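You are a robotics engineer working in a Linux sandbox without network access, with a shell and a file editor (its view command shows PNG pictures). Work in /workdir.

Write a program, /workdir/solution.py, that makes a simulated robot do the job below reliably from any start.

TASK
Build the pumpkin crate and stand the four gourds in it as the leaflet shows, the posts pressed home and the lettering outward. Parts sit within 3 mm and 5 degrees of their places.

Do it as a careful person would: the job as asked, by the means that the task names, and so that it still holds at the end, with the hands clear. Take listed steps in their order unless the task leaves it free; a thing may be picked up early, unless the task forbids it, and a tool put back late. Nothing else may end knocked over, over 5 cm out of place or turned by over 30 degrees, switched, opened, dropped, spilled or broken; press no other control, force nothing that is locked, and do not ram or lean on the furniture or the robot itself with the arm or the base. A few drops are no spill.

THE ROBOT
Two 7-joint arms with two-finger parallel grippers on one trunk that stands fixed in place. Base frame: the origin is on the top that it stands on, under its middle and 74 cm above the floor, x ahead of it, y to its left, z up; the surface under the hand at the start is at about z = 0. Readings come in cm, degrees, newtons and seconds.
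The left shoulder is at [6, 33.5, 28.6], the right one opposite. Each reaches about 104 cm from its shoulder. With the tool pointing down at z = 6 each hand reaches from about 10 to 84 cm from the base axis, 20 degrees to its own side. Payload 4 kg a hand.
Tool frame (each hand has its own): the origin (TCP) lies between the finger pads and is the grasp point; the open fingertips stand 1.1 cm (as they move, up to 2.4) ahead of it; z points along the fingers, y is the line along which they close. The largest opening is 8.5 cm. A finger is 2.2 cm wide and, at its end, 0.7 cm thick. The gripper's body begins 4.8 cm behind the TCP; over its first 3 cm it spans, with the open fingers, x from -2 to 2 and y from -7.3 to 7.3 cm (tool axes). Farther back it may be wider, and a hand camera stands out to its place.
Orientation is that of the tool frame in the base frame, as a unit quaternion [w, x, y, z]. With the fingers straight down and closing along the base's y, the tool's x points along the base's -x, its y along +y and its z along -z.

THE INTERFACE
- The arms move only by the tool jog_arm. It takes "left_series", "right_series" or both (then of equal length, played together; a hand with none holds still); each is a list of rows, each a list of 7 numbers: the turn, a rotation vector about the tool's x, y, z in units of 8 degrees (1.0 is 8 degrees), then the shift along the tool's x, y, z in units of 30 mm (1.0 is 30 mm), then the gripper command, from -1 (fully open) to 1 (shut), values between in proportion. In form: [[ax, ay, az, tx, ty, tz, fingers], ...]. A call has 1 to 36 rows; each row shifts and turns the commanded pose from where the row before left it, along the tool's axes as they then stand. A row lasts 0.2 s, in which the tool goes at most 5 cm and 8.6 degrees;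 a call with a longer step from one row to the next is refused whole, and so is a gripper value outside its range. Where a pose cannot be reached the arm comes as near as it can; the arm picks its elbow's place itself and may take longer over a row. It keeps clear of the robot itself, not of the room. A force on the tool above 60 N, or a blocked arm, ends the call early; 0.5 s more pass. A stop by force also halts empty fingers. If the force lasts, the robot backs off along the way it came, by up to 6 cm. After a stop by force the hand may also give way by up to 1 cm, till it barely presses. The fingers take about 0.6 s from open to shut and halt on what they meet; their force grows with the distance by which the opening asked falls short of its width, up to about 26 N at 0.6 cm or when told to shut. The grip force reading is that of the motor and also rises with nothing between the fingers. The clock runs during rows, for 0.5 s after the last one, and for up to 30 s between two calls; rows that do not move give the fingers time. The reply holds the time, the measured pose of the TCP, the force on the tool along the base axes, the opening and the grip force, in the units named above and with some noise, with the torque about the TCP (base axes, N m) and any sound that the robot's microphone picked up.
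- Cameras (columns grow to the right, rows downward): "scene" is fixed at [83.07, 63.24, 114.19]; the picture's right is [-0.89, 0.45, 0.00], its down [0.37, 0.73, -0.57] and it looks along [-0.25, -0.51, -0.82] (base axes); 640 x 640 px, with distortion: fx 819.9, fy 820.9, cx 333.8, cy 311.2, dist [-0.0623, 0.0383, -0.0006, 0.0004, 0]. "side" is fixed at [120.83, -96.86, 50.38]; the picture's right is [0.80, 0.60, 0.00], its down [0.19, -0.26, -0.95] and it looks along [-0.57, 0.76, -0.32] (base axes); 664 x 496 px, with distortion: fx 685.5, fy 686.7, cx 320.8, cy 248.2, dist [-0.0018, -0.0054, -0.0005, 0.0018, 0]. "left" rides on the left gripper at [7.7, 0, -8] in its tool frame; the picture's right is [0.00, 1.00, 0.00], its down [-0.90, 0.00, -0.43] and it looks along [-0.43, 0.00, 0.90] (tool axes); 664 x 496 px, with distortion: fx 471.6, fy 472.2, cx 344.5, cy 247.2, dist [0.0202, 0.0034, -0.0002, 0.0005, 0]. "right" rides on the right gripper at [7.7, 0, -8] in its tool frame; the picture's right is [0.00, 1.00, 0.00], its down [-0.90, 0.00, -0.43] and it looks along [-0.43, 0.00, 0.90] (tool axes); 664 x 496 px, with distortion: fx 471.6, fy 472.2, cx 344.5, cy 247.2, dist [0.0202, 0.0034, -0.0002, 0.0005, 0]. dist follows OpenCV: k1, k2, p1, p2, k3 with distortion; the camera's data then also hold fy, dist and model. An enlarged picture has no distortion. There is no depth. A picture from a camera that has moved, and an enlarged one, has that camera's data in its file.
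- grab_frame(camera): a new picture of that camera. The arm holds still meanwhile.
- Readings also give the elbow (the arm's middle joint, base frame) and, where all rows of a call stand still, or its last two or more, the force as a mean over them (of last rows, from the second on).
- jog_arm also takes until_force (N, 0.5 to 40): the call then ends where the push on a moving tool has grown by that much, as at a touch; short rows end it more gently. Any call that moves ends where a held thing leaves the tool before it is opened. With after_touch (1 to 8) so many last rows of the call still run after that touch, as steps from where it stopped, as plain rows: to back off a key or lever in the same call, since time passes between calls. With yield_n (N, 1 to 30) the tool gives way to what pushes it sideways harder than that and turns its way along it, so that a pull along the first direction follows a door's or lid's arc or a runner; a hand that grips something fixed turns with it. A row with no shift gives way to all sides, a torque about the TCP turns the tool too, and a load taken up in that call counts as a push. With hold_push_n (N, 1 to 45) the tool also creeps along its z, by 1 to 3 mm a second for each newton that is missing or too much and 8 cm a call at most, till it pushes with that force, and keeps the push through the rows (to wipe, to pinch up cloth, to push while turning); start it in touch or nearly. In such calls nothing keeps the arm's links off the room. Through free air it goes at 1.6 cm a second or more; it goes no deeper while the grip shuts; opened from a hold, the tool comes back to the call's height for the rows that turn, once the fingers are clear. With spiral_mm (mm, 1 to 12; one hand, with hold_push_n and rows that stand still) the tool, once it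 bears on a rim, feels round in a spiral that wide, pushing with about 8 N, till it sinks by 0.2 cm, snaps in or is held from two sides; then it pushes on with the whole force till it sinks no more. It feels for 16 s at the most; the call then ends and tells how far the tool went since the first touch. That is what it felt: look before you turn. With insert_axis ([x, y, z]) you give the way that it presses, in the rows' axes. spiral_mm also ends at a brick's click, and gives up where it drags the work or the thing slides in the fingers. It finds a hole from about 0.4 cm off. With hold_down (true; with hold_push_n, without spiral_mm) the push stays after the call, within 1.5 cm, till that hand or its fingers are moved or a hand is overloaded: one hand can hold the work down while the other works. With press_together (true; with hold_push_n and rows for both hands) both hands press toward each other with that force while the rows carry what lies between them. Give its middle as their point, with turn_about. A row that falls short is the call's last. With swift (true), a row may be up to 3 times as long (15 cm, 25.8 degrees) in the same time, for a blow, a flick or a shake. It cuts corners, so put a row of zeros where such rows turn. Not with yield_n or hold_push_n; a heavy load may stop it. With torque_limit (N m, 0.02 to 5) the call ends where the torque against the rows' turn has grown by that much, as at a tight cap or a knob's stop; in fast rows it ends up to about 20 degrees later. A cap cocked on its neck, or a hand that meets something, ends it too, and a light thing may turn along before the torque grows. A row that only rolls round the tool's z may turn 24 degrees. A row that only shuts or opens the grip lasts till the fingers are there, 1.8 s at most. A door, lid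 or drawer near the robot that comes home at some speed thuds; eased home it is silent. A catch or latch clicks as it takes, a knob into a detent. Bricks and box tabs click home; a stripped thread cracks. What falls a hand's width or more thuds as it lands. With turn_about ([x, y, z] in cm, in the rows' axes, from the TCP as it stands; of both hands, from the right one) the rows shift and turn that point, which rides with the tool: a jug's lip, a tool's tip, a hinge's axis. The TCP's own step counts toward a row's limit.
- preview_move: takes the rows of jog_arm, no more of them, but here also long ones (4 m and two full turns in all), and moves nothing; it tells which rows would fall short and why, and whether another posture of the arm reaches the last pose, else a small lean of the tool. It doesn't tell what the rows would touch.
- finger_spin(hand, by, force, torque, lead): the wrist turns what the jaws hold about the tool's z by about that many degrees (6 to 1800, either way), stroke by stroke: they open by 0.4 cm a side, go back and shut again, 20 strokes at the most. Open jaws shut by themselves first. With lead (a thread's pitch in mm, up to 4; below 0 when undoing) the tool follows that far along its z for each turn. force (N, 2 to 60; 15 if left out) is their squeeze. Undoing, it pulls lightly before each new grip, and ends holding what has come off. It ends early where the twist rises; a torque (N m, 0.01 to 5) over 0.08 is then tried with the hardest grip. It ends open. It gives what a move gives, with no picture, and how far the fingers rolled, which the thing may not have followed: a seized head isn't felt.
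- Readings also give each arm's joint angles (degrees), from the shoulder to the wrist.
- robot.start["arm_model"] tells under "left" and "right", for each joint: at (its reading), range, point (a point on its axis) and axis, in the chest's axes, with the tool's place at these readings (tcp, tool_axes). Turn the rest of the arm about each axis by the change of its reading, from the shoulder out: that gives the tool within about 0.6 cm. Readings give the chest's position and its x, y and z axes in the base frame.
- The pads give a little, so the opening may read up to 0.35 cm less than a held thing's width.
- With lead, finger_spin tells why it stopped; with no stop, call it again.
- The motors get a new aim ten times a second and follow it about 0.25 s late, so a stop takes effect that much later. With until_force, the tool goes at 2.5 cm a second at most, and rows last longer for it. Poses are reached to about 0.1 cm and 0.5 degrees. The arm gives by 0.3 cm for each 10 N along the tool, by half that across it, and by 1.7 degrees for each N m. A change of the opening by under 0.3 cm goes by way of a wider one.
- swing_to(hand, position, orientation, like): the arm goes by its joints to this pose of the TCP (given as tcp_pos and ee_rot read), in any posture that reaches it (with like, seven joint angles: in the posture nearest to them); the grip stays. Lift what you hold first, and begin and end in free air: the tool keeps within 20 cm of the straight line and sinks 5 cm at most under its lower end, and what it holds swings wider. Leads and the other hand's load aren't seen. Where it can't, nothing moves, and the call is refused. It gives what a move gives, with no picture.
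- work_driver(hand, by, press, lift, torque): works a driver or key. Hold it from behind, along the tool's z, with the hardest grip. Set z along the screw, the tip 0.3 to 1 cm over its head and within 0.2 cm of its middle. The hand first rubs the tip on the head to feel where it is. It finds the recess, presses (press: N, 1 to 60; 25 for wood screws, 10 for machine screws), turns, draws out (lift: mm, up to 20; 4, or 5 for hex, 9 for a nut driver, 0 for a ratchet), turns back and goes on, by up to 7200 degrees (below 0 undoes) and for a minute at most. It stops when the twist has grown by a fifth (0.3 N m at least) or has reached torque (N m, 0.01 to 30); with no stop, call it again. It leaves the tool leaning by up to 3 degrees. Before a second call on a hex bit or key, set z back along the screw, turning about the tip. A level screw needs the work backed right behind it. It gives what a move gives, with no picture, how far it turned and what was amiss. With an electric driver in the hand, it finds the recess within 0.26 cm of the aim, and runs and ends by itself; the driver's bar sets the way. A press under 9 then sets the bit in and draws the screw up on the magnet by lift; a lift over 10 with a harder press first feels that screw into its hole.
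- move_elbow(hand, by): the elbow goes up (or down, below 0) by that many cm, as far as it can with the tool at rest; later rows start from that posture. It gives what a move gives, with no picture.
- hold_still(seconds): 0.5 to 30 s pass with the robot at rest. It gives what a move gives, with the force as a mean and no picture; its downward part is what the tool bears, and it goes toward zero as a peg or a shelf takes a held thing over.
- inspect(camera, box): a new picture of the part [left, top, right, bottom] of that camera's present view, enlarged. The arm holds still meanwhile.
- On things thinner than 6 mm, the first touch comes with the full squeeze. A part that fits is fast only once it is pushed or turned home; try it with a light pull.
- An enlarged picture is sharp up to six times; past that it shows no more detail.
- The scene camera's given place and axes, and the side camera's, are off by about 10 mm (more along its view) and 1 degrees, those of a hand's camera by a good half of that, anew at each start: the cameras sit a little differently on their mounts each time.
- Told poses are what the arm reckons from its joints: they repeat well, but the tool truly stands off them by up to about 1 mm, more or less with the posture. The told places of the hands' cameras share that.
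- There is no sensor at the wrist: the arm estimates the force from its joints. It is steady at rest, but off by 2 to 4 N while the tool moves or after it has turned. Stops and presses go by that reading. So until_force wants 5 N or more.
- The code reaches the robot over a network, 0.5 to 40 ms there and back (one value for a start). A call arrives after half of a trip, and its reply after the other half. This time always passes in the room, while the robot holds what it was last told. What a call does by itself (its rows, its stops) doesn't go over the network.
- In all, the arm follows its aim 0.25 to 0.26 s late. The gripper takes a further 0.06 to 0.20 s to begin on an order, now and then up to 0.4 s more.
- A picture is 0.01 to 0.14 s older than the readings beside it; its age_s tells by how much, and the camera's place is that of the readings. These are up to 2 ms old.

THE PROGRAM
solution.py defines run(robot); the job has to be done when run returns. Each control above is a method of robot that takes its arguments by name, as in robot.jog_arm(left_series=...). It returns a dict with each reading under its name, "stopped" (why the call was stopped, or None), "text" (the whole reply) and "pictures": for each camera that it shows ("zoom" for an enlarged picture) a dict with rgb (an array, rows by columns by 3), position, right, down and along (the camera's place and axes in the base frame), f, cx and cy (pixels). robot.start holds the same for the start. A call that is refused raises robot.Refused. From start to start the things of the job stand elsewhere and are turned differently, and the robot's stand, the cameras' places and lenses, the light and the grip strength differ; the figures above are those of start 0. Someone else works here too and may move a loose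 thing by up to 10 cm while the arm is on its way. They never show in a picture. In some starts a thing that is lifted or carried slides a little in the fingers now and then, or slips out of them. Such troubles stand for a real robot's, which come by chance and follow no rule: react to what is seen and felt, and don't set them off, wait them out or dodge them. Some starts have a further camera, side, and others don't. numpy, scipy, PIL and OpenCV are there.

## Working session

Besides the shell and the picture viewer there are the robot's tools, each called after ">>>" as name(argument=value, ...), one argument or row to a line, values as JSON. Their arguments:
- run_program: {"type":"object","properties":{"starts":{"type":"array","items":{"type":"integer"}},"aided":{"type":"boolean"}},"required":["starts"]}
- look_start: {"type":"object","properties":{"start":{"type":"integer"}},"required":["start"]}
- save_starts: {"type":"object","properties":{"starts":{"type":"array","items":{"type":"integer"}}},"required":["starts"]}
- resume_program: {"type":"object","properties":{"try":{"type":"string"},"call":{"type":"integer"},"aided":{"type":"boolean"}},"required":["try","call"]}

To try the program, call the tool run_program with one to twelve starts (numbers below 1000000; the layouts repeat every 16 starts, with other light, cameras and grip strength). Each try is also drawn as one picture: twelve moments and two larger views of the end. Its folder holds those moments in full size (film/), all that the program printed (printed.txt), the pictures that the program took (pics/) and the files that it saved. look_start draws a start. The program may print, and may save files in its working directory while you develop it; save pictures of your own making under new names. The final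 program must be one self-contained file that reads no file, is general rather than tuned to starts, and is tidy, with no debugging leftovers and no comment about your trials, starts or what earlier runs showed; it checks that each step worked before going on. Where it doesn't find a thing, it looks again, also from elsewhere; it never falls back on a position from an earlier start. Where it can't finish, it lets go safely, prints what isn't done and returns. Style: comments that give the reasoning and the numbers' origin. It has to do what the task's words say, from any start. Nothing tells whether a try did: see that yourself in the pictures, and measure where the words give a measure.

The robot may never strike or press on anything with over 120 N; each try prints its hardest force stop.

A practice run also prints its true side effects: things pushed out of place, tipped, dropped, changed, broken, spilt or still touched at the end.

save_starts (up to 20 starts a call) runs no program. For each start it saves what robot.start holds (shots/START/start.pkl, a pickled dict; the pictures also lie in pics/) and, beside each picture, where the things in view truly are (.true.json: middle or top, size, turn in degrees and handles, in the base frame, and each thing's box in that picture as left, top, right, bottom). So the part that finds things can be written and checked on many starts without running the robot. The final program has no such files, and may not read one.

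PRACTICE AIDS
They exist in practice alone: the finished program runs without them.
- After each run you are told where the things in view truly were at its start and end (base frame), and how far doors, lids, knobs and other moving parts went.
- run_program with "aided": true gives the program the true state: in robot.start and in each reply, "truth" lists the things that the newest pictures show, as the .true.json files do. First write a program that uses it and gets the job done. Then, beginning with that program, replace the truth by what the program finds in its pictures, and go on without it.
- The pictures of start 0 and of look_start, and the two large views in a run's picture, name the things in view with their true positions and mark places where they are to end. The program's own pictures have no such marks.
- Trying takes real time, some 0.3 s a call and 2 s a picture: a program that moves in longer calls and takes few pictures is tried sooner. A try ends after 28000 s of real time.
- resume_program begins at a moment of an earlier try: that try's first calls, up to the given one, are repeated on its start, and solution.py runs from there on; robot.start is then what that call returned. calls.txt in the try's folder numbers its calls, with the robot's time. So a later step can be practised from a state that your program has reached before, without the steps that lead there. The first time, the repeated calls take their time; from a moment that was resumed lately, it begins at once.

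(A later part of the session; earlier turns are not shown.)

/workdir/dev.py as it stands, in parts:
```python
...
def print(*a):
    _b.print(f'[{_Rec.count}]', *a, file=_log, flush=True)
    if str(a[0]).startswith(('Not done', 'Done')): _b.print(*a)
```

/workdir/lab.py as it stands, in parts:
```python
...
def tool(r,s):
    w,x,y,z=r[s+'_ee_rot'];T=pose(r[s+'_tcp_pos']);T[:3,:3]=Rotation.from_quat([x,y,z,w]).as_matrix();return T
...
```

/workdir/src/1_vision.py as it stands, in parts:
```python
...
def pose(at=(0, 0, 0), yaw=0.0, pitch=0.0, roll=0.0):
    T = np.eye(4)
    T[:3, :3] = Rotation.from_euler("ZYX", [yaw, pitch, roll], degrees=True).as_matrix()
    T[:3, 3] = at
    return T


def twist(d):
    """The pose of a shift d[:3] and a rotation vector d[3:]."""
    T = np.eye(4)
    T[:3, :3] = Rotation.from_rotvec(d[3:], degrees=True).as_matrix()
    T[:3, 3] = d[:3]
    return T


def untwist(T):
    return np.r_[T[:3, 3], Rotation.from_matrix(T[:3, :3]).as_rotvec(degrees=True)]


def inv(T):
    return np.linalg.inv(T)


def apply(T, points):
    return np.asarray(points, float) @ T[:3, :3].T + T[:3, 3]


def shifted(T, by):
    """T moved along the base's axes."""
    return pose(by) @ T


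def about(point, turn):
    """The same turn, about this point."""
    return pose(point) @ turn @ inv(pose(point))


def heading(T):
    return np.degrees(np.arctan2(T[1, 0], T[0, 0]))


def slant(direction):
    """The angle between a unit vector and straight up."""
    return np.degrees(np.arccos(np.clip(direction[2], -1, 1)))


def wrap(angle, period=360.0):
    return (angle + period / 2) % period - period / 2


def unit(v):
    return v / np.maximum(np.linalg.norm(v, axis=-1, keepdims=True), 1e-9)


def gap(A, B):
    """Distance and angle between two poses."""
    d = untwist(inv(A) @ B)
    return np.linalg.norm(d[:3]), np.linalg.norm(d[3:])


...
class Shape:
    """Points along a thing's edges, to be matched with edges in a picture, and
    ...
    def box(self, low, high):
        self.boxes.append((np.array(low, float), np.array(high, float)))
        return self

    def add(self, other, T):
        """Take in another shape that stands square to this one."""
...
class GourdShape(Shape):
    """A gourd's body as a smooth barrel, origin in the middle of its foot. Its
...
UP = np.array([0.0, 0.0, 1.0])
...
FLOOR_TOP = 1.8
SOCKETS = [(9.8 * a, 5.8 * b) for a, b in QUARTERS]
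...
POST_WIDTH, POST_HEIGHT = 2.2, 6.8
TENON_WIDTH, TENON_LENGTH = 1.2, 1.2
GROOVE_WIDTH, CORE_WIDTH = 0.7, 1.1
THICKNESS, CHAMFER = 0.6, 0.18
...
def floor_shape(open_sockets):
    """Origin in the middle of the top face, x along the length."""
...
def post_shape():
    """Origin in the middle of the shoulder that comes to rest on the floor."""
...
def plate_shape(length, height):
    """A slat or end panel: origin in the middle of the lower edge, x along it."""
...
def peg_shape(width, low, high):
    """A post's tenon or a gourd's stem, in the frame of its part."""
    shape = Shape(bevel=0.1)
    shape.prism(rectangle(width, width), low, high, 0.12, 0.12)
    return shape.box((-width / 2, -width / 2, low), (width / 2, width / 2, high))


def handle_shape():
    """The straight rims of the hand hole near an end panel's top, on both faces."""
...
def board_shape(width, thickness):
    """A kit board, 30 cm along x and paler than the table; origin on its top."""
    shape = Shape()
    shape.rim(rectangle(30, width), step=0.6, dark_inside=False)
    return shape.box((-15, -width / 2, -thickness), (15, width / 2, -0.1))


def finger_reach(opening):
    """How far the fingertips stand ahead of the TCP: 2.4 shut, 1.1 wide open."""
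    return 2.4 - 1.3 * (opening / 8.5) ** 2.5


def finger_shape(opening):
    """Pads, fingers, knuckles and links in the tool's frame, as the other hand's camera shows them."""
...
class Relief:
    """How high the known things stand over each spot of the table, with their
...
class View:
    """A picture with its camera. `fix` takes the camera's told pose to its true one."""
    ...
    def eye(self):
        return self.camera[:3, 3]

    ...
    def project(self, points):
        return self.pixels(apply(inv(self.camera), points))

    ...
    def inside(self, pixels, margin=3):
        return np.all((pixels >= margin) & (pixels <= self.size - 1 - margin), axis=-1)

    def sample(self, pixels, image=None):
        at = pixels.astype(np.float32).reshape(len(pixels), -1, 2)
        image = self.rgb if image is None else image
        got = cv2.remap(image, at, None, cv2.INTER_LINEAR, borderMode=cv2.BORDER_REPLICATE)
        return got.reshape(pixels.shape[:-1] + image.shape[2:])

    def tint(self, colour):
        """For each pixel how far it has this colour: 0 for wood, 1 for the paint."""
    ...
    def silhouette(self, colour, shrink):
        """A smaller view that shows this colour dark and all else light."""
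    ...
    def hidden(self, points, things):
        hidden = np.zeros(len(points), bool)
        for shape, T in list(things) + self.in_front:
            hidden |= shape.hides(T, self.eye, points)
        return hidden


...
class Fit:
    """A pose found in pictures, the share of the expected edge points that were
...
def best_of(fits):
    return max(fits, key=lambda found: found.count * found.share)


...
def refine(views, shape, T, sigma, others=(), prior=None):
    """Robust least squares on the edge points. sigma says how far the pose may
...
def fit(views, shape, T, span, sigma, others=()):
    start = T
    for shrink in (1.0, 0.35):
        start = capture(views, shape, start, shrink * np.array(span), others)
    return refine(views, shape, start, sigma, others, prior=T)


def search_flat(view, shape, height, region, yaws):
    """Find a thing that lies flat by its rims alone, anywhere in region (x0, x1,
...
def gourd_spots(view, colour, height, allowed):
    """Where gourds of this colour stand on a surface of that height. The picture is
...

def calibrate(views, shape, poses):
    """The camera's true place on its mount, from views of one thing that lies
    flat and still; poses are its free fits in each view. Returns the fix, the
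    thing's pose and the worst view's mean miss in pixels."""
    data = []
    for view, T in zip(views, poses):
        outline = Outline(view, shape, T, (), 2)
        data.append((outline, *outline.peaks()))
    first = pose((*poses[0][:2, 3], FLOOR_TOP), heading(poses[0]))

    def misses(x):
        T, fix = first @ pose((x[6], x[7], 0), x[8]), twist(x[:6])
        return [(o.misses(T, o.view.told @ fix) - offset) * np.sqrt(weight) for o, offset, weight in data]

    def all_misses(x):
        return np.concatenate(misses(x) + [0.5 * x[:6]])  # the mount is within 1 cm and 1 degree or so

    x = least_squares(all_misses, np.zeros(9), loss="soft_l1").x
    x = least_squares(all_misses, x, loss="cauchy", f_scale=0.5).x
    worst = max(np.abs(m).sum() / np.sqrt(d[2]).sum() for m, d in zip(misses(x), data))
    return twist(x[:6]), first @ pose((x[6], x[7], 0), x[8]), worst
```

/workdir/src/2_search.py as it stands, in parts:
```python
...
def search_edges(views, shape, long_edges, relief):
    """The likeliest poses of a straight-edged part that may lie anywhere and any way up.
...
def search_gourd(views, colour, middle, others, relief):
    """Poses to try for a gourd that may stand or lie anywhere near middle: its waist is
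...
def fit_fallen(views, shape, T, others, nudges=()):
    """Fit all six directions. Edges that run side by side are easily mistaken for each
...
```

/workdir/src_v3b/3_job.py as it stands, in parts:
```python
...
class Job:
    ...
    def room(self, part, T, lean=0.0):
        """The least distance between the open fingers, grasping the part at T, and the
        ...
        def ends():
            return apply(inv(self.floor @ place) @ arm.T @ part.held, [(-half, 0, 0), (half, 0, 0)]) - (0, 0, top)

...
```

```bash
cd /workdir && cat > src/3_arm.py <<'E'


# ---------------------------------------------------------------- arms

# The hand camera in the tool's frame, as given; calibration finds the rest.
MOUNT = pose((7.69, 0, -8.055), pitch=-25.5) @ pose(yaw=90)
# From the arm model: shoulder to wrist with the elbow 2 cm short of fully bent and of
# straight, and wrist to TCP.
NEAREST, REACH, HAND_LENGTH = 27.0, 71.5, 31.0
# A swing may sink by 5 cm and the camera hang 10.5 cm under the TCP; gourds reach 10.1.
SWING_HEIGHT = 27.0


class Trouble(Exception):
    """A step didn't work; the message says what was seen or felt."""


def hand_pose(at, yaw=0.0, lean=0.0):
    """Fingers down, the camera toward heading yaw; lean tips the fingers that way."""
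    return pose(at, yaw) @ pose(pitch=-lean) @ pose(roll=180)


def at_height(T, z):
    return shifted(T, (0, 0, z - T[2, 3]))


def backed(T, distance):
    """The tool's pose drawn back along its fingers."""
    return T @ pose((0, 0, -distance))


def aimed(T, point, target):
    """The tool's pose shifted so that this point of the camera's frame is at the target."""
    return shifted(T, target - apply(T @ MOUNT, point))


class Arm:
    def __init__(self, robot, side):
        self.robot, self.side = robot, side
        self.sign = 1 if side == "left" else -1
        self.shoulder = apply(pose(robot.start["chest position"]), (6, 33.5 * self.sign, 0))
        self.fingers = -1.0
        self.fix = np.eye(4)
        self.read(robot.start)
        self.aim = self.T

    def read(self, reply):
        w, x, y, z = reply[self.side + "_ee_rot"]
        self.T = pose(reply[self.side + "_tcp_pos"])
        self.T[:3, :3] = Rotation.from_quat([x, y, z, w]).as_matrix()
        self.opening = reply[self.side + "_grip_width"]
        self.elbow = np.array(reply[self.side + "_elbow"], float)
        self.stopped, self.heard = reply.get("stopped"), reply.get("heard") or ""
        self.force = np.array(reply[self.side + "_contact_force"], float)  #D

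    def angles(self, T):
        """T's heading, and its tilt from fingers-down as a rotation vector that turns with
        the heading. The wrist's range is a turn centred 35 degrees toward the other arm."""
        tilt = unit(np.cross(-UP, T[:3, 2])) * slant(-T[:3, 2])
        yaw = wrap(heading(twist(np.r_[0, 0, 0, -tilt]) @ T) + 35 * self.sign) - 35 * self.sign
        return np.r_[yaw, apply(pose(yaw=-yaw), tilt)]

    def rows(self, goals, step, turn=8.0):
        """Rows along straight lines through the goals, turning the way the wrist is free to."""
        rows, last = [], self.aim
        for start, goal in zip((self.aim, *goals), goals):
            first, way = self.angles(start), goal[:3, 3] - start[:3, 3]
            change = self.angles(goal) - first
            if gap(start, goal)[1] < 20:
                change[0] = wrap(change[0])
            angle = abs(change[0]) + np.linalg.norm(change[1:])
            count = int(max(1, np.ceil(np.linalg.norm(way) / step - 1e-3), np.ceil(angle / turn)))
            for t in np.arange(1, count + 1) / count:
                yaw, *tilt = first + t * change
                T = pose(start[:3, 3] + t * way, yaw) @ twist(np.r_[0, 0, 0, tilt]) @ pose(roll=180)
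                d = untwist(inv(last) @ T)
                rows.append([*(d[3:] / 8).tolist(), *(d[:3] / 3).tolist(), self.fingers])
                last = T
        return rows

    def still(self, count):
        return [[0.0] * 6 + [self.fingers]] * count

    def play(self, rows, goal, **options):
        """Rows add up from the commanded pose, which `aim` keeps track of."""
        for first in range(0, len(rows), 36):
            self.read(self.robot.jog_arm(**{self.side + "_series": rows[first:first + 36]}, **options))
            if self.stopped:
                break
        self.aim = self.T if self.stopped else goal
        return not self.stopped

    def move(self, *goals, step=4.0, settle=3, **options):
        """Returns whether the move ran to its end."""
        return self.play(self.rows(goals, step) + self.still(settle), goals[-1], **options)

    def go(self, *goals, **options):
        """A move through free air that has to arrive."""
        for _ in range(2):
            if not self.move(*goals, **options):
                raise Trouble(f"the {self.side} arm was {self.stopped}")
            distance, angle = gap(self.T, goals[-1])
            if distance < 0.3 and angle < 1.0:
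                return
            self.aim, goals = self.T, goals[-1:]
        if distance > 0.6 or angle > 2.0:
            raise Trouble(f"the {self.side} arm fell {distance:.1f} cm and {angle:.0f} degrees short")

    def wrist(self, T):
        """From the shoulder to the wrist, with the tool at T."""
        return apply(T, (0, 0, -HAND_LENGTH)) - self.shoulder

    def in_range(self, T):
        return NEAREST < np.linalg.norm(self.wrist(T)) < REACH

    def reaches(self, *goals):
        """Whether all joints can follow, from the present posture."""
        return "in reach" in self.robot.preview_move(**{self.side + "_series": self.rows(goals, 5)})["text"]

    def ceiling(self, T):
        """The greatest height at which the arm still reaches this pose."""
        wrist = self.wrist(T)
        return T[2, 3] - wrist[2] + np.sqrt(max(REACH ** 2 - wrist[:2] @ wrist[:2], 0))

    def above(self, T, height):
        """T raised to that height, as far as the arm reaches."""
        return at_height(T, max(T[2, 3], min(height, self.ceiling(T))))

    def within_reach(self, T):
        """T, drawn level toward the shoulder as far as the arm's reach asks."""
        wrist = self.wrist(T)
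        excess = np.linalg.norm(wrist[:2]) - np.sqrt(max(REACH ** 2 - wrist[2] ** 2, 0))
        return shifted(T, -max(excess, 0) * unit(wrist * (1, 1, 0)))

    def raise_elbow(self):
        """Turns of the hand swing the elbow sideways bit by bit, toward the room."""
        axis = unit(self.wrist(self.T))
        out = unit(np.cross(axis, np.cross(self.elbow - self.shoulder, axis)))
        if out @ unit(UP - axis * axis[2]) < np.cos(np.radians(28)):
            self.read(self.robot.move_elbow(hand=self.side, by=30))

    def travel(self, goal, height, step=4.0):
        """Up to that height, across, and down to the goal."""
        up, over = self.above(self.aim, height), self.above(goal, height)
        yaws = self.angles(up)[0], self.angles(goal)[0]
        if abs(yaws[1] - yaws[0]) > 110:
            middle = pose((up[:3, 3] + over[:3, 3]) / 2, np.mean(yaws)) @ pose(roll=180)
            self.go(up, middle, step=step)
            self.raise_elbow()
            up = middle
        self.go(up, over, goal, step=step)
        self.raise_elbow()

    def swing(self, goal):
        """Go by the joints, for large changes of the hand's direction; the elbow ends up high.
        A level hand is the left one, pointing right. Returns whether a posture was found."""
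        yaw = self.angles(goal)[0]
        if slant(-goal[:3, 2]) > 50:
            like = [-25, 50, -10, 110, -85, 80, wrap(90 - yaw)]
        else:
            like = [0, 15, 0, 90, 0, 70, wrap(-35 - self.sign * yaw)]
        x, y, z, w = Rotation.from_matrix(goal[:3, :3]).as_quat().tolist()
        try:
            self.read(self.robot.swing_to(hand=self.side, position=goal[:3, 3].tolist(),
                                          orientation=[w, x, y, z], like=[float(a) for a in like]))
        except self.robot.Refused:
            return False
        self.aim = self.T
        print('    swing', self.side, goal[:3, 3], self.angles(goal), np.round(gap(self.T, goal), 2), self.robot.last[self.side + '_joint angles'], self.elbow, self.stopped)  #D
        if self.stopped:
            raise Trouble(f"the {self.side} arm was {self.stopped}")
        self.raise_elbow()
        return True

    def park(self):
        """Out of the other arm's way, beside its board, in the usual posture."""
        rest = hand_pose((42, 44 * self.sign, 33), 0, 10)
        if self.aim[2, 3] < SWING_HEIGHT - 5:
            self.go(self.above(self.aim, SWING_HEIGHT - 5))
        if not self.swing(rest):
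            self.travel(rest, SWING_HEIGHT)

    def align(self, goal, points, tolerance):
        """Bring these points of the tool's frame to within tolerance, sideways, of
        where they are at the goal. The joints stick against steps under 0.7 mm
        or 0.4 degrees, so each correction goes by way of a detour."""
        for attempt in range(10):
            miss = np.linalg.norm((apply(goal, points) - apply(self.T, points))[:, :2], axis=1).max()
            if miss < tolerance * (1 + 0.1 * attempt):
                break
            # Part of the miss is chance, which it would be wrong to correct in full.
            error = untwist(inv(self.T) @ goal) * (1.0 if attempt == 0 else 0.6)
            aim = self.aim @ twist(error)
            if not self.move(shifted(aim @ pose(yaw=2.5), (0, 0, 0.5)), aim):
                raise Trouble(f"the {self.side} arm was {self.stopped}")
        print('    align', attempt, round(miss, 3), untwist(inv(goal) @ self.T))  #D
        self.aim = goal  # from here on, steps count from where the tool is

    def grip(self, opening):
        self.fingers = float(np.clip(1 - opening / 4.25, -1, 1))
        self.play(self.still(1), self.aim)

    def look(self):
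        """The picture's axes are finer than the orientation reading, and the TCP
        reading is what moves are measured by, so the view takes one of each."""
        view = View(self.robot.grab_frame(camera=self.side)["pictures"][self.side])
        view.tool = view.told @ inv(MOUNT)
        view.tool[:3, 3] = self.T[:3, 3]
        view.told = view.tool @ MOUNT
        view.camera = view.told @ self.fix
        view.in_front = [(finger_shape(self.opening), view.tool)]
        return view
E
cat > src/4_bench.py <<'E'


# ---------------------------------------------------------------- what stands where


class Kind:
    """What the parts of one kind share. Heights count from the part's origin: it reaches
    from -below to top, and the TCP holds it at grasp. mark shows which way is up."""

    def __init__(self, name, shape, length, width, top, grasp, period, mark=None, below=0.0):
        self.name, self.shape, self.mark, self.period = name, shape, mark, period
        self.half, self.width, self.top, self.below, self.grasp = length / 2, width, top, below, grasp
        self.plate = width == THICKNESS
        self.opening = width + 1.9  # wide enough for what the cameras may be off by
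        self.middle = np.array([0, 0, top / 2 if self.plate else POST_HEIGHT / 2])
        self.flip = about(self.middle, pose(roll=180))


# The fingertips reach up to 2.4 cm past the TCP. These grasps keep them clear of the
# slat under a lettered one, and the palm clear of a gourd's stem.
POST = Kind("post", post_shape(), POST_WIDTH, POST_WIDTH, POST_HEIGHT, 6.0, 90,
            peg_shape(TENON_WIDTH, -TENON_LENGTH, 0), TENON_LENGTH)
PANEL = Kind("end panel", plate_shape(10.4, 6), 10.4, THICKNESS, 6, 4.4, 180, handle_shape())
SLAT = Kind("slat", plate_shape(18.4, 3), 18.4, THICKNESS, 3, 3.6, 180)
GOURD = Kind("gourd", GourdShape(), 4.7, 4.7, 8.3, 4.6, 0, peg_shape(0.55, 7.0, 8.2))


class Part:
    def __init__(self, kind, board, home, colour=None):
        self.kind, self.board, self.home, self.colour = kind, board, home, colour
        self.T = None        # where it was last known to be
        self.place = None    # its pose on the crate's floor, once it is in
        self.letters = 0     # on a lettered slat, the sign of y on the lettered face
        self.hand = None     # the arm that carries it
        self.span = None     # the width between that arm's pads
        self.held = None     # its pose in that tool's frame
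        self.gripped = self.first_seen = None  # that pose on gripping: as known, as seen

    def __str__(self):
        return f"{self.colour or ''} {self.kind.name}".strip()


class Board:
    def __init__(self, arm, width, thickness):
        self.arm, self.width, self.thickness = arm, width, thickness
        self.shape = board_shape(width, thickness)
        self.T = None


def turned(T, period, toward):
    """The same pose of a part with this symmetry, its heading nearest to `toward`."""
    turn = wrap(toward - heading(T))
    return T @ pose(yaw=period * round(turn / period) if period else turn)


def upright(T):
    return pose(T[:3, 3], heading(T))


class Bench:
    """Where everything is, and how the hand cameras find that out."""

    def __init__(self, robot):
        self.left, self.right = Arm(robot, "left"), Arm(robot, "right")
        self.floor = None
        self.boards = posts, slats = Board(self.left, 19, 1.8), Board(self.right, 21.5, 1.5)
        # The boards' holes and slots (1 cm deep). Plates are taken from the open side first.
        self.parts = [Part(POST, posts, pose((x, y, 0))) for x in (5.5, 12) for y in (-4.5, 4.5)]
        self.parts += [Part(PANEL, slats, pose((x, 0, -1), 90)) for x in (-7.5, -12.5)]
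        self.parts += [Part(SLAT, slats, pose((x, 0, -1), 90)) for x in (12.5, 7.5, 2.5, -2.5)]

    def waiting(self, kind, colour=None):
        return [p for p in self.parts if p.kind is kind and p.colour == colour and p.place is None]

    def placed(self, kind=None):
        return [p for p in self.parts if p.place is not None and kind in (None, p.kind)]

    def others(self, *but):
        """Shapes and poses of the parts and boards that stand about."""
        things = [(p.kind.shape, p.T) for p in self.parts if p not in but and p.hand is None]
        things += [(b.shape, b.T) for b in self.boards if b not in but]
        return [(shape, T) for shape, T in things if T is not None]

    def surroundings(self, part):
        return self.others(part) + [(floor_shape(()), self.floor), (leaflet_shape(), np.eye(4))]

    def look(self, arm):
        view = arm.look()
        view.in_front += [(p.kind.shape, view.tool @ p.held) for p in self.parts if p.hand is arm]
        return view

    def overviews(self, arm, *places):
        """Pictures straight down from these places of the TCP, as long as more are wanted."""
        for at in places:
            arm.travel(hand_pose(at, 0, 25), 22)
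            yield self.look(arm)

    # ------------------------------------------------------------ the crate

    def crate_shape(self):
        posts = self.placed(POST)
        shape = floor_shape([s for s in SOCKETS if all(np.linalg.norm(p.place[:2, 3] - s) > 1 for p in posts)])
        for post in posts:
            shape.add(POST.shape, post.place)
        return shape

    def set_floor(self, T):
        self.floor = T
        for part in self.placed():
            part.T = T @ part.place

    def fit_crate(self, views, span=0.5, but=None):
        """The crate stands loose, so its place is brought up to date before each use."""
        found = fit(views, self.crate_shape(), self.floor, [span, span, 0, 0, 0, 3 * span], [1, 1, 0, 0, 0, 3],
                    self.others(but, *self.placed(POST)))
        print('   crate', untwist(inv(self.floor) @ found.T)[[0, 1, 5]], round(found.share, 2), found.count, found.error[[0, 1, 5]])  #D
        if found.good(0.6, 40):
            self.set_floor(found.T)
        return found.good(0.6, 40)

    def find_crate(self, arm):
        shape = self.crate_shape()
        for view in self.overviews(arm, (48, 14 * arm.sign, 35), (42, 0, 35), (52, 0, 30)):
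            T = search_flat(view, shape, FLOOR_TOP, (28, 64, -24, 24), np.arange(0, 180, 2))
            if self.floor is not None:
                T = turned(T, 180, heading(self.floor))
            walls = [(p.kind.shape, T @ p.place) for p in self.placed() if p.kind is not POST]
            found = fit([view], shape, T, [0.4, 0.4, 0, 0, 0, 2], [1, 1, 1, 1, 1, 3], self.others(*self.placed()) + walls)
            print('   find crate', untwist(found.T), round(found.share, 2), found.count)  #D
            if found.good(0.6, 60):
                return self.set_floor(at_height(upright(found.T), FLOOR_TOP))
        raise Trouble("the crate's floor was not found")

    def calibrate(self, arm):
        """The camera's place on its mount, from five views of the bare floor at different
        heights and headings."""
        shape, free = floor_shape(SOCKETS), [1, 1, 1, 1, 1, 3]
        spots = ((-80, 20, 4, 0), (0, 14, 1, 0), (0, 22, 4, -6), (0, 22, 4, 6), (80, 20, 4, 0))
        for _ in range(3):
            self.find_crate(arm)
            x, y = self.floor[:2, 3]
            views, good = [], []
            for yaw, z, out, aside in spots[::-arm.sign]:
                arm.go(hand_pose(apply(pose((x, y, z), yaw), (out, aside, 0)), yaw))
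                view = arm.look()
                yaws = heading(self.floor) + np.arange(-4, 5, 2)
                T = search_flat(view, shape, FLOOR_TOP, (x - 3, x + 3, y - 3, y + 3), yaws)
                found = fit([view], shape, T, [0.4, 0.4, 1.5, 0, 0, 0], free)
                found = fit([view], shape, found.T, [0.3, 0.3, 0, 0, 0, 2], free)
                views.append(view)
                good += [(view, found.T)] * int(found.good(0.6))
            if len(good) < 4:
                continue
            fix, T, _ = calibrate(*zip(*good), shape)
            for view in views:
                view.camera = view.told @ fix
            fix, T, worst = calibrate(views, [refine([view], shape, T, free).T for view in views], shape)
            print('   cal', untwist(fix), untwist(T), round(worst, 2))  #D
            if worst < 1.0:
                arm.fix = fix
                return self.set_floor(T)
        raise Trouble(f"the {arm.side} hand's camera could not be calibrated")

    # ------------------------------------------------------------ the boards

    def board_views(self, board):
        sign = board.arm.sign
        return self.overviews(board.arm, (50, 29 * sign, 35), (44, 22 * sign, 38), (52, 36 * sign, 35))

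    def find_board(self, board, but=None):
        """The rim gives the board's place roughly, as slots and the table's edge run beside
        its ends. The parts in it settle that, and which way round it lies."""
        on_it = [p for p in self.parts if p.board is board and p.place is None and p is not but]
        shape = copy.deepcopy(board.shape)
        for part in on_it:
            if part.kind is not GOURD:
                shape.add(part.kind.shape, part.home)
        region = (32, 66, *sorted((10 * board.arm.sign, 50 * board.arm.sign)))
        for view in self.board_views(board):
            T = search_flat(view, board.shape, board.thickness, region, np.arange(-90, 90, 2))
            ways = [T, T @ pose(yaw=180)] if board.T is None else [turned(T, 180, heading(board.T))]
            found = best_of(fit([view], shape, way @ pose((x, 0, 0)), [1.2, 0.5, 0, 0, 0, 2], [2, 1, 0, 0, 0, 3])
                            for way in ways for x in (0, -2.2, 2.2))
            print('   board', untwist(found.T), round(found.share, 2), found.count)  #D
            if found.good(0.6, 80):
                for part in on_it:
                    part.T = found.T @ (inv(board.T) @ part.T if part.kind is GOURD else part.home)
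                board.T = found.T
                return
        raise Trouble(f"the board on the {board.arm.side} was not found")

    def painted(self, views, part, T, colour):
        """Whether a plate at T has this colour, all along its upper edge and both faces."""
        points = apply(T, [(x, 0, z) for x in np.linspace(-0.8, 0.8, 15) * part.kind.half
                           for z in part.kind.top * np.array([0.5, 0.9])])
        tints = [view.sample(view.project(points), view.tint(colour))[
            view.inside(view.project(points)) & ~view.hidden(points, self.others(part))] for view in views]
        return np.concatenate(tints + [[0]]).mean() > 0.4

    def gourds_in(self, view, colour):
        def outside_crate(points):
            return (np.abs(apply(inv(self.floor), points)[..., :2]) > (11.8, 7.8)).any(-1)

        return gourd_spots(view, colour, self.boards[0].thickness, outside_crate)

    def find_gourds(self, board):
        for view in self.board_views(board):
            spots = {colour: self.gourds_in(view, colour) for colour in ("orange", "green")}
            if all(len(found) == 2 for found in spots.values()):
                for colour, spot in ((c, s) for c in spots for s in sorted(spots[c], key=lambda s: -s[0])):
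                    self.parts.append(Part(GOURD, board, None, colour))
                    self.parts[-1].T = pose(spot)
                return
        raise Trouble("two orange and two green gourds were not found")

    def find_teal_slats(self, board):
        slats = self.waiting(SLAT)
        for view in self.board_views(board):
            teal = [slat for slat in slats if self.painted([view], slat, slat.T, "teal")]
            if len(teal) == 2:
                for slat in teal:
                    slat.colour = "teal"
                return
        raise Trouble("two plain and two lettered slats were not found")

    def survey(self):
        self.left.park()
        self.right.park()
        for board, find_colours in zip(self.boards, (self.find_gourds, self.find_teal_slats)):
            self.calibrate(board.arm)
            self.find_board(board)
            find_colours(board)
            board.arm.park()
        print([str(p) for p in self.parts])  #D

    # ------------------------------------------------------------ single parts

    def fit_part(self, part, views, T, span, sigma, shrink=2):
        """A gourd is fitted by its colour's outline, as its ribs would mislead, and upright."""
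        if part.kind is GOURD:
            views = [view.silhouette(part.colour, shrink) for view in views]
            span, sigma = [*span[:3], 0, 0, 0], [*sigma[:3], 0, 0, 0]
        found = fit(views, part.kind.shape, T, span, sigma, self.others(part))
        print('   fit', part.kind.name, untwist(inv(T) @ found.T), round(found.share, 2), found.count)  #D
        return found

    def follow_gourds(self, view, wanted):
        """Gourds stand loose, so each picture of them brings their places up to date."""
        for colour in ("orange", "green"):
            gourds, spots = self.waiting(GOURD, colour), dict(enumerate(self.gourds_in(view, colour)))
            while gourds and spots:
                distance, gourd, k = min(((np.linalg.norm((g.T[:3, 3] - spot)[:2]), g, k)
                                          for g in gourds for k, spot in spots.items()), key=lambda pair: pair[0])
                gourds.remove(gourd)
                spot = spots.pop(k)
                # One that is partly hidden seems up to 2 cm off; none is moved by over 10.
                if (1.0 if gourd is wanted else 2.2) < distance < 13:
                    print('   gourd moved', colour, gourd.T[:2, 3], spot)  #D
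                    gourd.T = pose(spot, heading(gourd.T))

    def examine(self, arm, part):
        """Find a standing part exactly. A plate is seen from both sides, since from
        straight above its ends merge with those of its slot."""
        kind = part.kind
        if kind.plate:
            spots = [hand_pose(apply(part.T, (-3, aside, kind.top + 16)), heading(part.T), 25) for aside in (-8, 8)]
        else:
            spots = [hand_pose(apply(part.T, (0, 0, kind.top + 6)), heading(part.T))]
        views = []
        for spot in spots:
            arm.travel(arm.within_reach(spot), 15)
            views.append(self.look(arm))
        if not kind.plate:
            self.follow_gourds(views[0], part)
        span = 1.2 if kind is GOURD else 0.6
        found = self.fit_part(part, views, part.T, [span, span, 0, 0, 0, 3], [1, 1, 0, 0, 0, 3])
        if not found.good(0.5, 20):
            raise Trouble(f"the {part} is not where it was")
        part.T = found.T
        return views

    def lettering(self, part, T, views):
        """+1 if the pale letters are on the +y face of the slat at T, else -1. Along them
        the red light varies by a factor of 2.5, along the bare paint by 1.2."""
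        spread = {1: [], -1: []}
        for view in views:
            facing = unit(apply(inv(T), view.eye))[1]
            side = 1 if facing > 0 else -1
            points = apply(T, [(x, side * THICKNESS / 2, z) for x in np.arange(-7, 7, 0.1) for z in (1.4, 1.7, 2.0)])
            at = view.project(points)
            seen = view.inside(at) & ~view.hidden(points, self.others(part))
            if abs(facing) > 0.15 and seen.sum() > 100:
                red = np.log(view.sample(at[seen])[:, 0] + 10)
                spread[side].append(np.percentile(red, 90) - np.percentile(red, 20))
        print('   lettering', {k: np.round(v, 2).tolist() for k, v in spread.items()})  #D
        return max(spread, key=lambda side: np.median(spread[side] or [0.5]))

    def watch(self, place):
        """The left hand looks on from one side, where it sees how a plate hangs in the
        right one. It comes from near the crate's long axis: the leaflet (x under 36) and
        the arm's reach rule out the rest."""
        arm, axis = self.left, heading(turned(self.floor, 180, 90))
        target = apply(self.floor, (place[0, 3], 0.5 * place[1, 3], 5.5))
        for lean, aside in ((-30, -40), (-30, -33), (-30, 38), (-22, -35), (-22, 30), (-22, -25), (-15, -20)):
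            T = aimed(hand_pose((0, 0, 0), axis + aside, lean), (0, 0, 37), target)
            if 30 < np.linalg.norm(arm.wrist(T)) < REACH - 1 and T[0, 3] > 36 and abs(heading(T)) < 125:
                break
        print('   watch', lean, aside, T[:3, 3])  #D
        arm.travel(T, 17)

    def observe(self, part, T, drops, angles):
        """The plate's pose as the left hand sees it against the crate. It is thought to be
        at T, but may have slid along its own plane and pivoted by these amounts."""
        shape, others = part.kind.shape, self.others(part)
        view = self.left.look()
        view.in_front.append((finger_shape(self.right.opening), self.right.T))
        crate = fit([view], self.crate_shape(), self.floor, [0.6, 0.6, 0, 0, 0, 2], [0.5, 0.5, 0.3, 0.5, 0.5, 2],
                    self.others(part, *self.placed(POST)) + [(shape, T)])
        print('   seen crate', untwist(inv(self.floor) @ crate.T), round(crate.share, 2), crate.count)  #D
        if not crate.good(0.5, 60):
            raise Trouble("the crate is not where it was")
        view.camera = self.floor @ inv(crate.T) @ view.camera
        # Between the posts its ends are hidden, but there it has no play either.
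        play = 1.0 if part.place is None else 0.0
        sigma = [play, 0.03, 1, 0, 8, 0.1]
        found = best_of([refine([view], shape, T, sigma, others),
                         fit([view], shape, T, [0.3 * play, 0, 0.3, 0, 2, 0], sigma, others)])
        if not found.good(0.8, 40):
            starts = [T @ pose((0, 0, -drop)) @ about((0, 0, part.kind.top - 0.5), pose(pitch=angle))
                      for drop in drops for angle in angles]
            found = best_of([found] + [fit([view], shape, start, [0.6 * play, 0, 0.8, 0, 3.5, 0], sigma, others)
                                       for start in starts])
        print('   seen', part.kind.name, untwist(inv(T) @ found.T), round(found.share, 2), found.count)  #D
        if not found.good(0.6, 35):
            raise Trouble(f"the {part} was not seen at the crate")
        return found.T

    # ------------------------------------------------------------ a lost part

    def views_around(self, arm, middle):
        """Five views of one spot, 15 degrees apart. It shows 4 cm above their middles,
        clear of the fingers."""
        target = (np.clip(middle[0], 42, 60), np.clip(middle[1], -40, 42), 2)
        views = []
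        for lean, roll in ((19, 0), (5, 15), (32, 15), (32, -15), (5, -15)):
            T = aimed(pose(roll=roll) @ hand_pose((0, 0, 0), 0, lean), (0, -4, 38), target)
            arm.travel(arm.within_reach(T), 22)
            views.append(self.look(arm))
        return views

    def find_gourd(self, part, views, middle, relief):
        others, sigma = self.others(part), [2, 2, 2, 25, 25, 0]
        starts = search_gourd(views, part.colour, middle, others, relief)
        views = [view.silhouette(part.colour, 1) for view in views]
        found = best_of([Fit(part.T)] + [fit(views, GOURD.shape, T, [0.8, 0.8, 0.8, 0, 0, 0], sigma, others) for T in starts])
        return refine(views, GOURD.shape, found.T, sigma, others)

    def find_wooden(self, part, views, likely, relief):
        kind, others = part.kind, self.others(part) + [(floor_shape(()), self.floor)]

        def tried(T, nudges=()):
            found = fit_fallen(views, kind.shape, T, others, nudges)
            clear = [relief.over(apply(found.T, outline.points)) > 0.2 for outline in found.outlines]
            if not clear or np.concatenate(clear).mean() < 0.6:
                return Fit(T)  # these are the edges of some other thing
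            teal = kind is SLAT and self.painted(views, part, found.T, "teal")
            return found if teal == (part.colour == "teal") else Fit(T)

        if kind.plate:
            long_edges = [[(x, THICKNESS / 2, 0) for x in (-kind.half, kind.half)]]
            nudges = [about((0, 0, z), pose(roll=way * 36 / kind.top)) for z in (0, kind.top) for way in (1, -1)]
            nudges += [pose(by) for by in ((0.4, 0, 0), (-0.4, 0, 0), (0, 0, 1), (0, 0, -1))]
        else:
            long_edges = [[(kind.half, y, z) for z in (0, kind.top)] for y in (kind.half, GROOVE_WIDTH / 2)]
            nudges = [pose((0, 0, z)) for z in (0.5, -0.5, 1.1, -1.1)]
        found = best_of(tried(T) for T in likely)
        if not found.good(0.8, 200):
            found = best_of([found] + [tried(T) for T in search_edges(views, kind.shape, long_edges, relief)])
        return tried(found.T, nudges) if found.count else found

    def right_way_up(self, part, T, views):
        """Of the two poses that the outline allows, the true one. A tenon, stem or hand hole
        tells. A fallen slat still reads about the way it did when it was carried."""
        kind = part.kind

        def evidence(T):
            if kind.mark is not None:
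                sigma = [0.2, 0.2, 0.1, 1, 1, 1] if kind is GOURD else [0.02] * 3 + [0.1] * 3
                body = [] if kind.plate else [(kind.shape, T)]
                return refine(views, kind.mark, T, sigma, self.others(part) + body).share
            if part.letters:
                return 0.2 * self.lettering(part, T, views) * part.letters * (T[:3, 0] @ part.T[:3, 0])
            return 0

        print('   evidence', [(round(evidence(T), 2), round(T[2, 2], 2)) for T in (T, T @ kind.flip)])  #D
        # What stands has hardly turned head over heels.
        T = max((T, T @ kind.flip), key=lambda T: evidence(T) + 0.25 * T[2, 2] ** 3)
        if part.letters:
            part.letters = self.lettering(part, T, views)
        return T

    def locate(self, part, place, spots):
        """Find the part, however it lies, looking at one of these spots after the other."""
        arm, kind = part.board.arm, part.kind
        arm.grip(8.5)
        spots, second_looks = list(spots), 2
        while spots:
            middle = spots.pop(0)
            views = self.views_around(arm, middle)
            self.fit_crate(views, 1.5, part)
            relief = Relief(self.surroundings(part), 0.3)
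            if kind is GOURD:
                found, share, count = self.find_gourd(part, views, middle, relief), 0.4, 60
            else:
                likely = [part.T, part.board.T @ part.home, self.floor @ place]
                found, share, count = self.find_wooden(part, views, likely, relief), 0.7, 150
            centre = apply(found.T, kind.middle)
            print('   LOCATE', part, middle, 'at', centre, 'tilt', round(slant(found.T[:3, 2])), round(found.share, 2), found.count)  #D
            # Off to one side, some of the views miss it.
            aside = np.linalg.norm((centre - middle)[:2]) > 8
            if aside and second_looks and found.good(0.7 * share, count / 2):
                spots.insert(0, centre)
                second_looks -= 1
            elif found.good(share, count):
                part.T = self.right_way_up(part, found.T, views)
                return
        raise Trouble(f"the {part} was not found")
E
python - <<'E'
s=open('/workdir/src/1_vision.py').read()
s=s.replace("def calibrate(views, shape, poses):","def calibrate(views, poses, shape):")
s=s.replace('''def finger_reach(''','''def leaflet_shape():
    """Steps that enclose the leaflet, which leans back between the crate and the robot."""
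    shape = Shape()
    for z in range(3, 28, 3):
        shape.box((5, -24, 0), (31.5 - 0.55 * z, 24, z))
    return shape


def finger_reach(''')
open('/workdir/src/1_vision.py','w').write(s)
E
```

```text
(no output)
```

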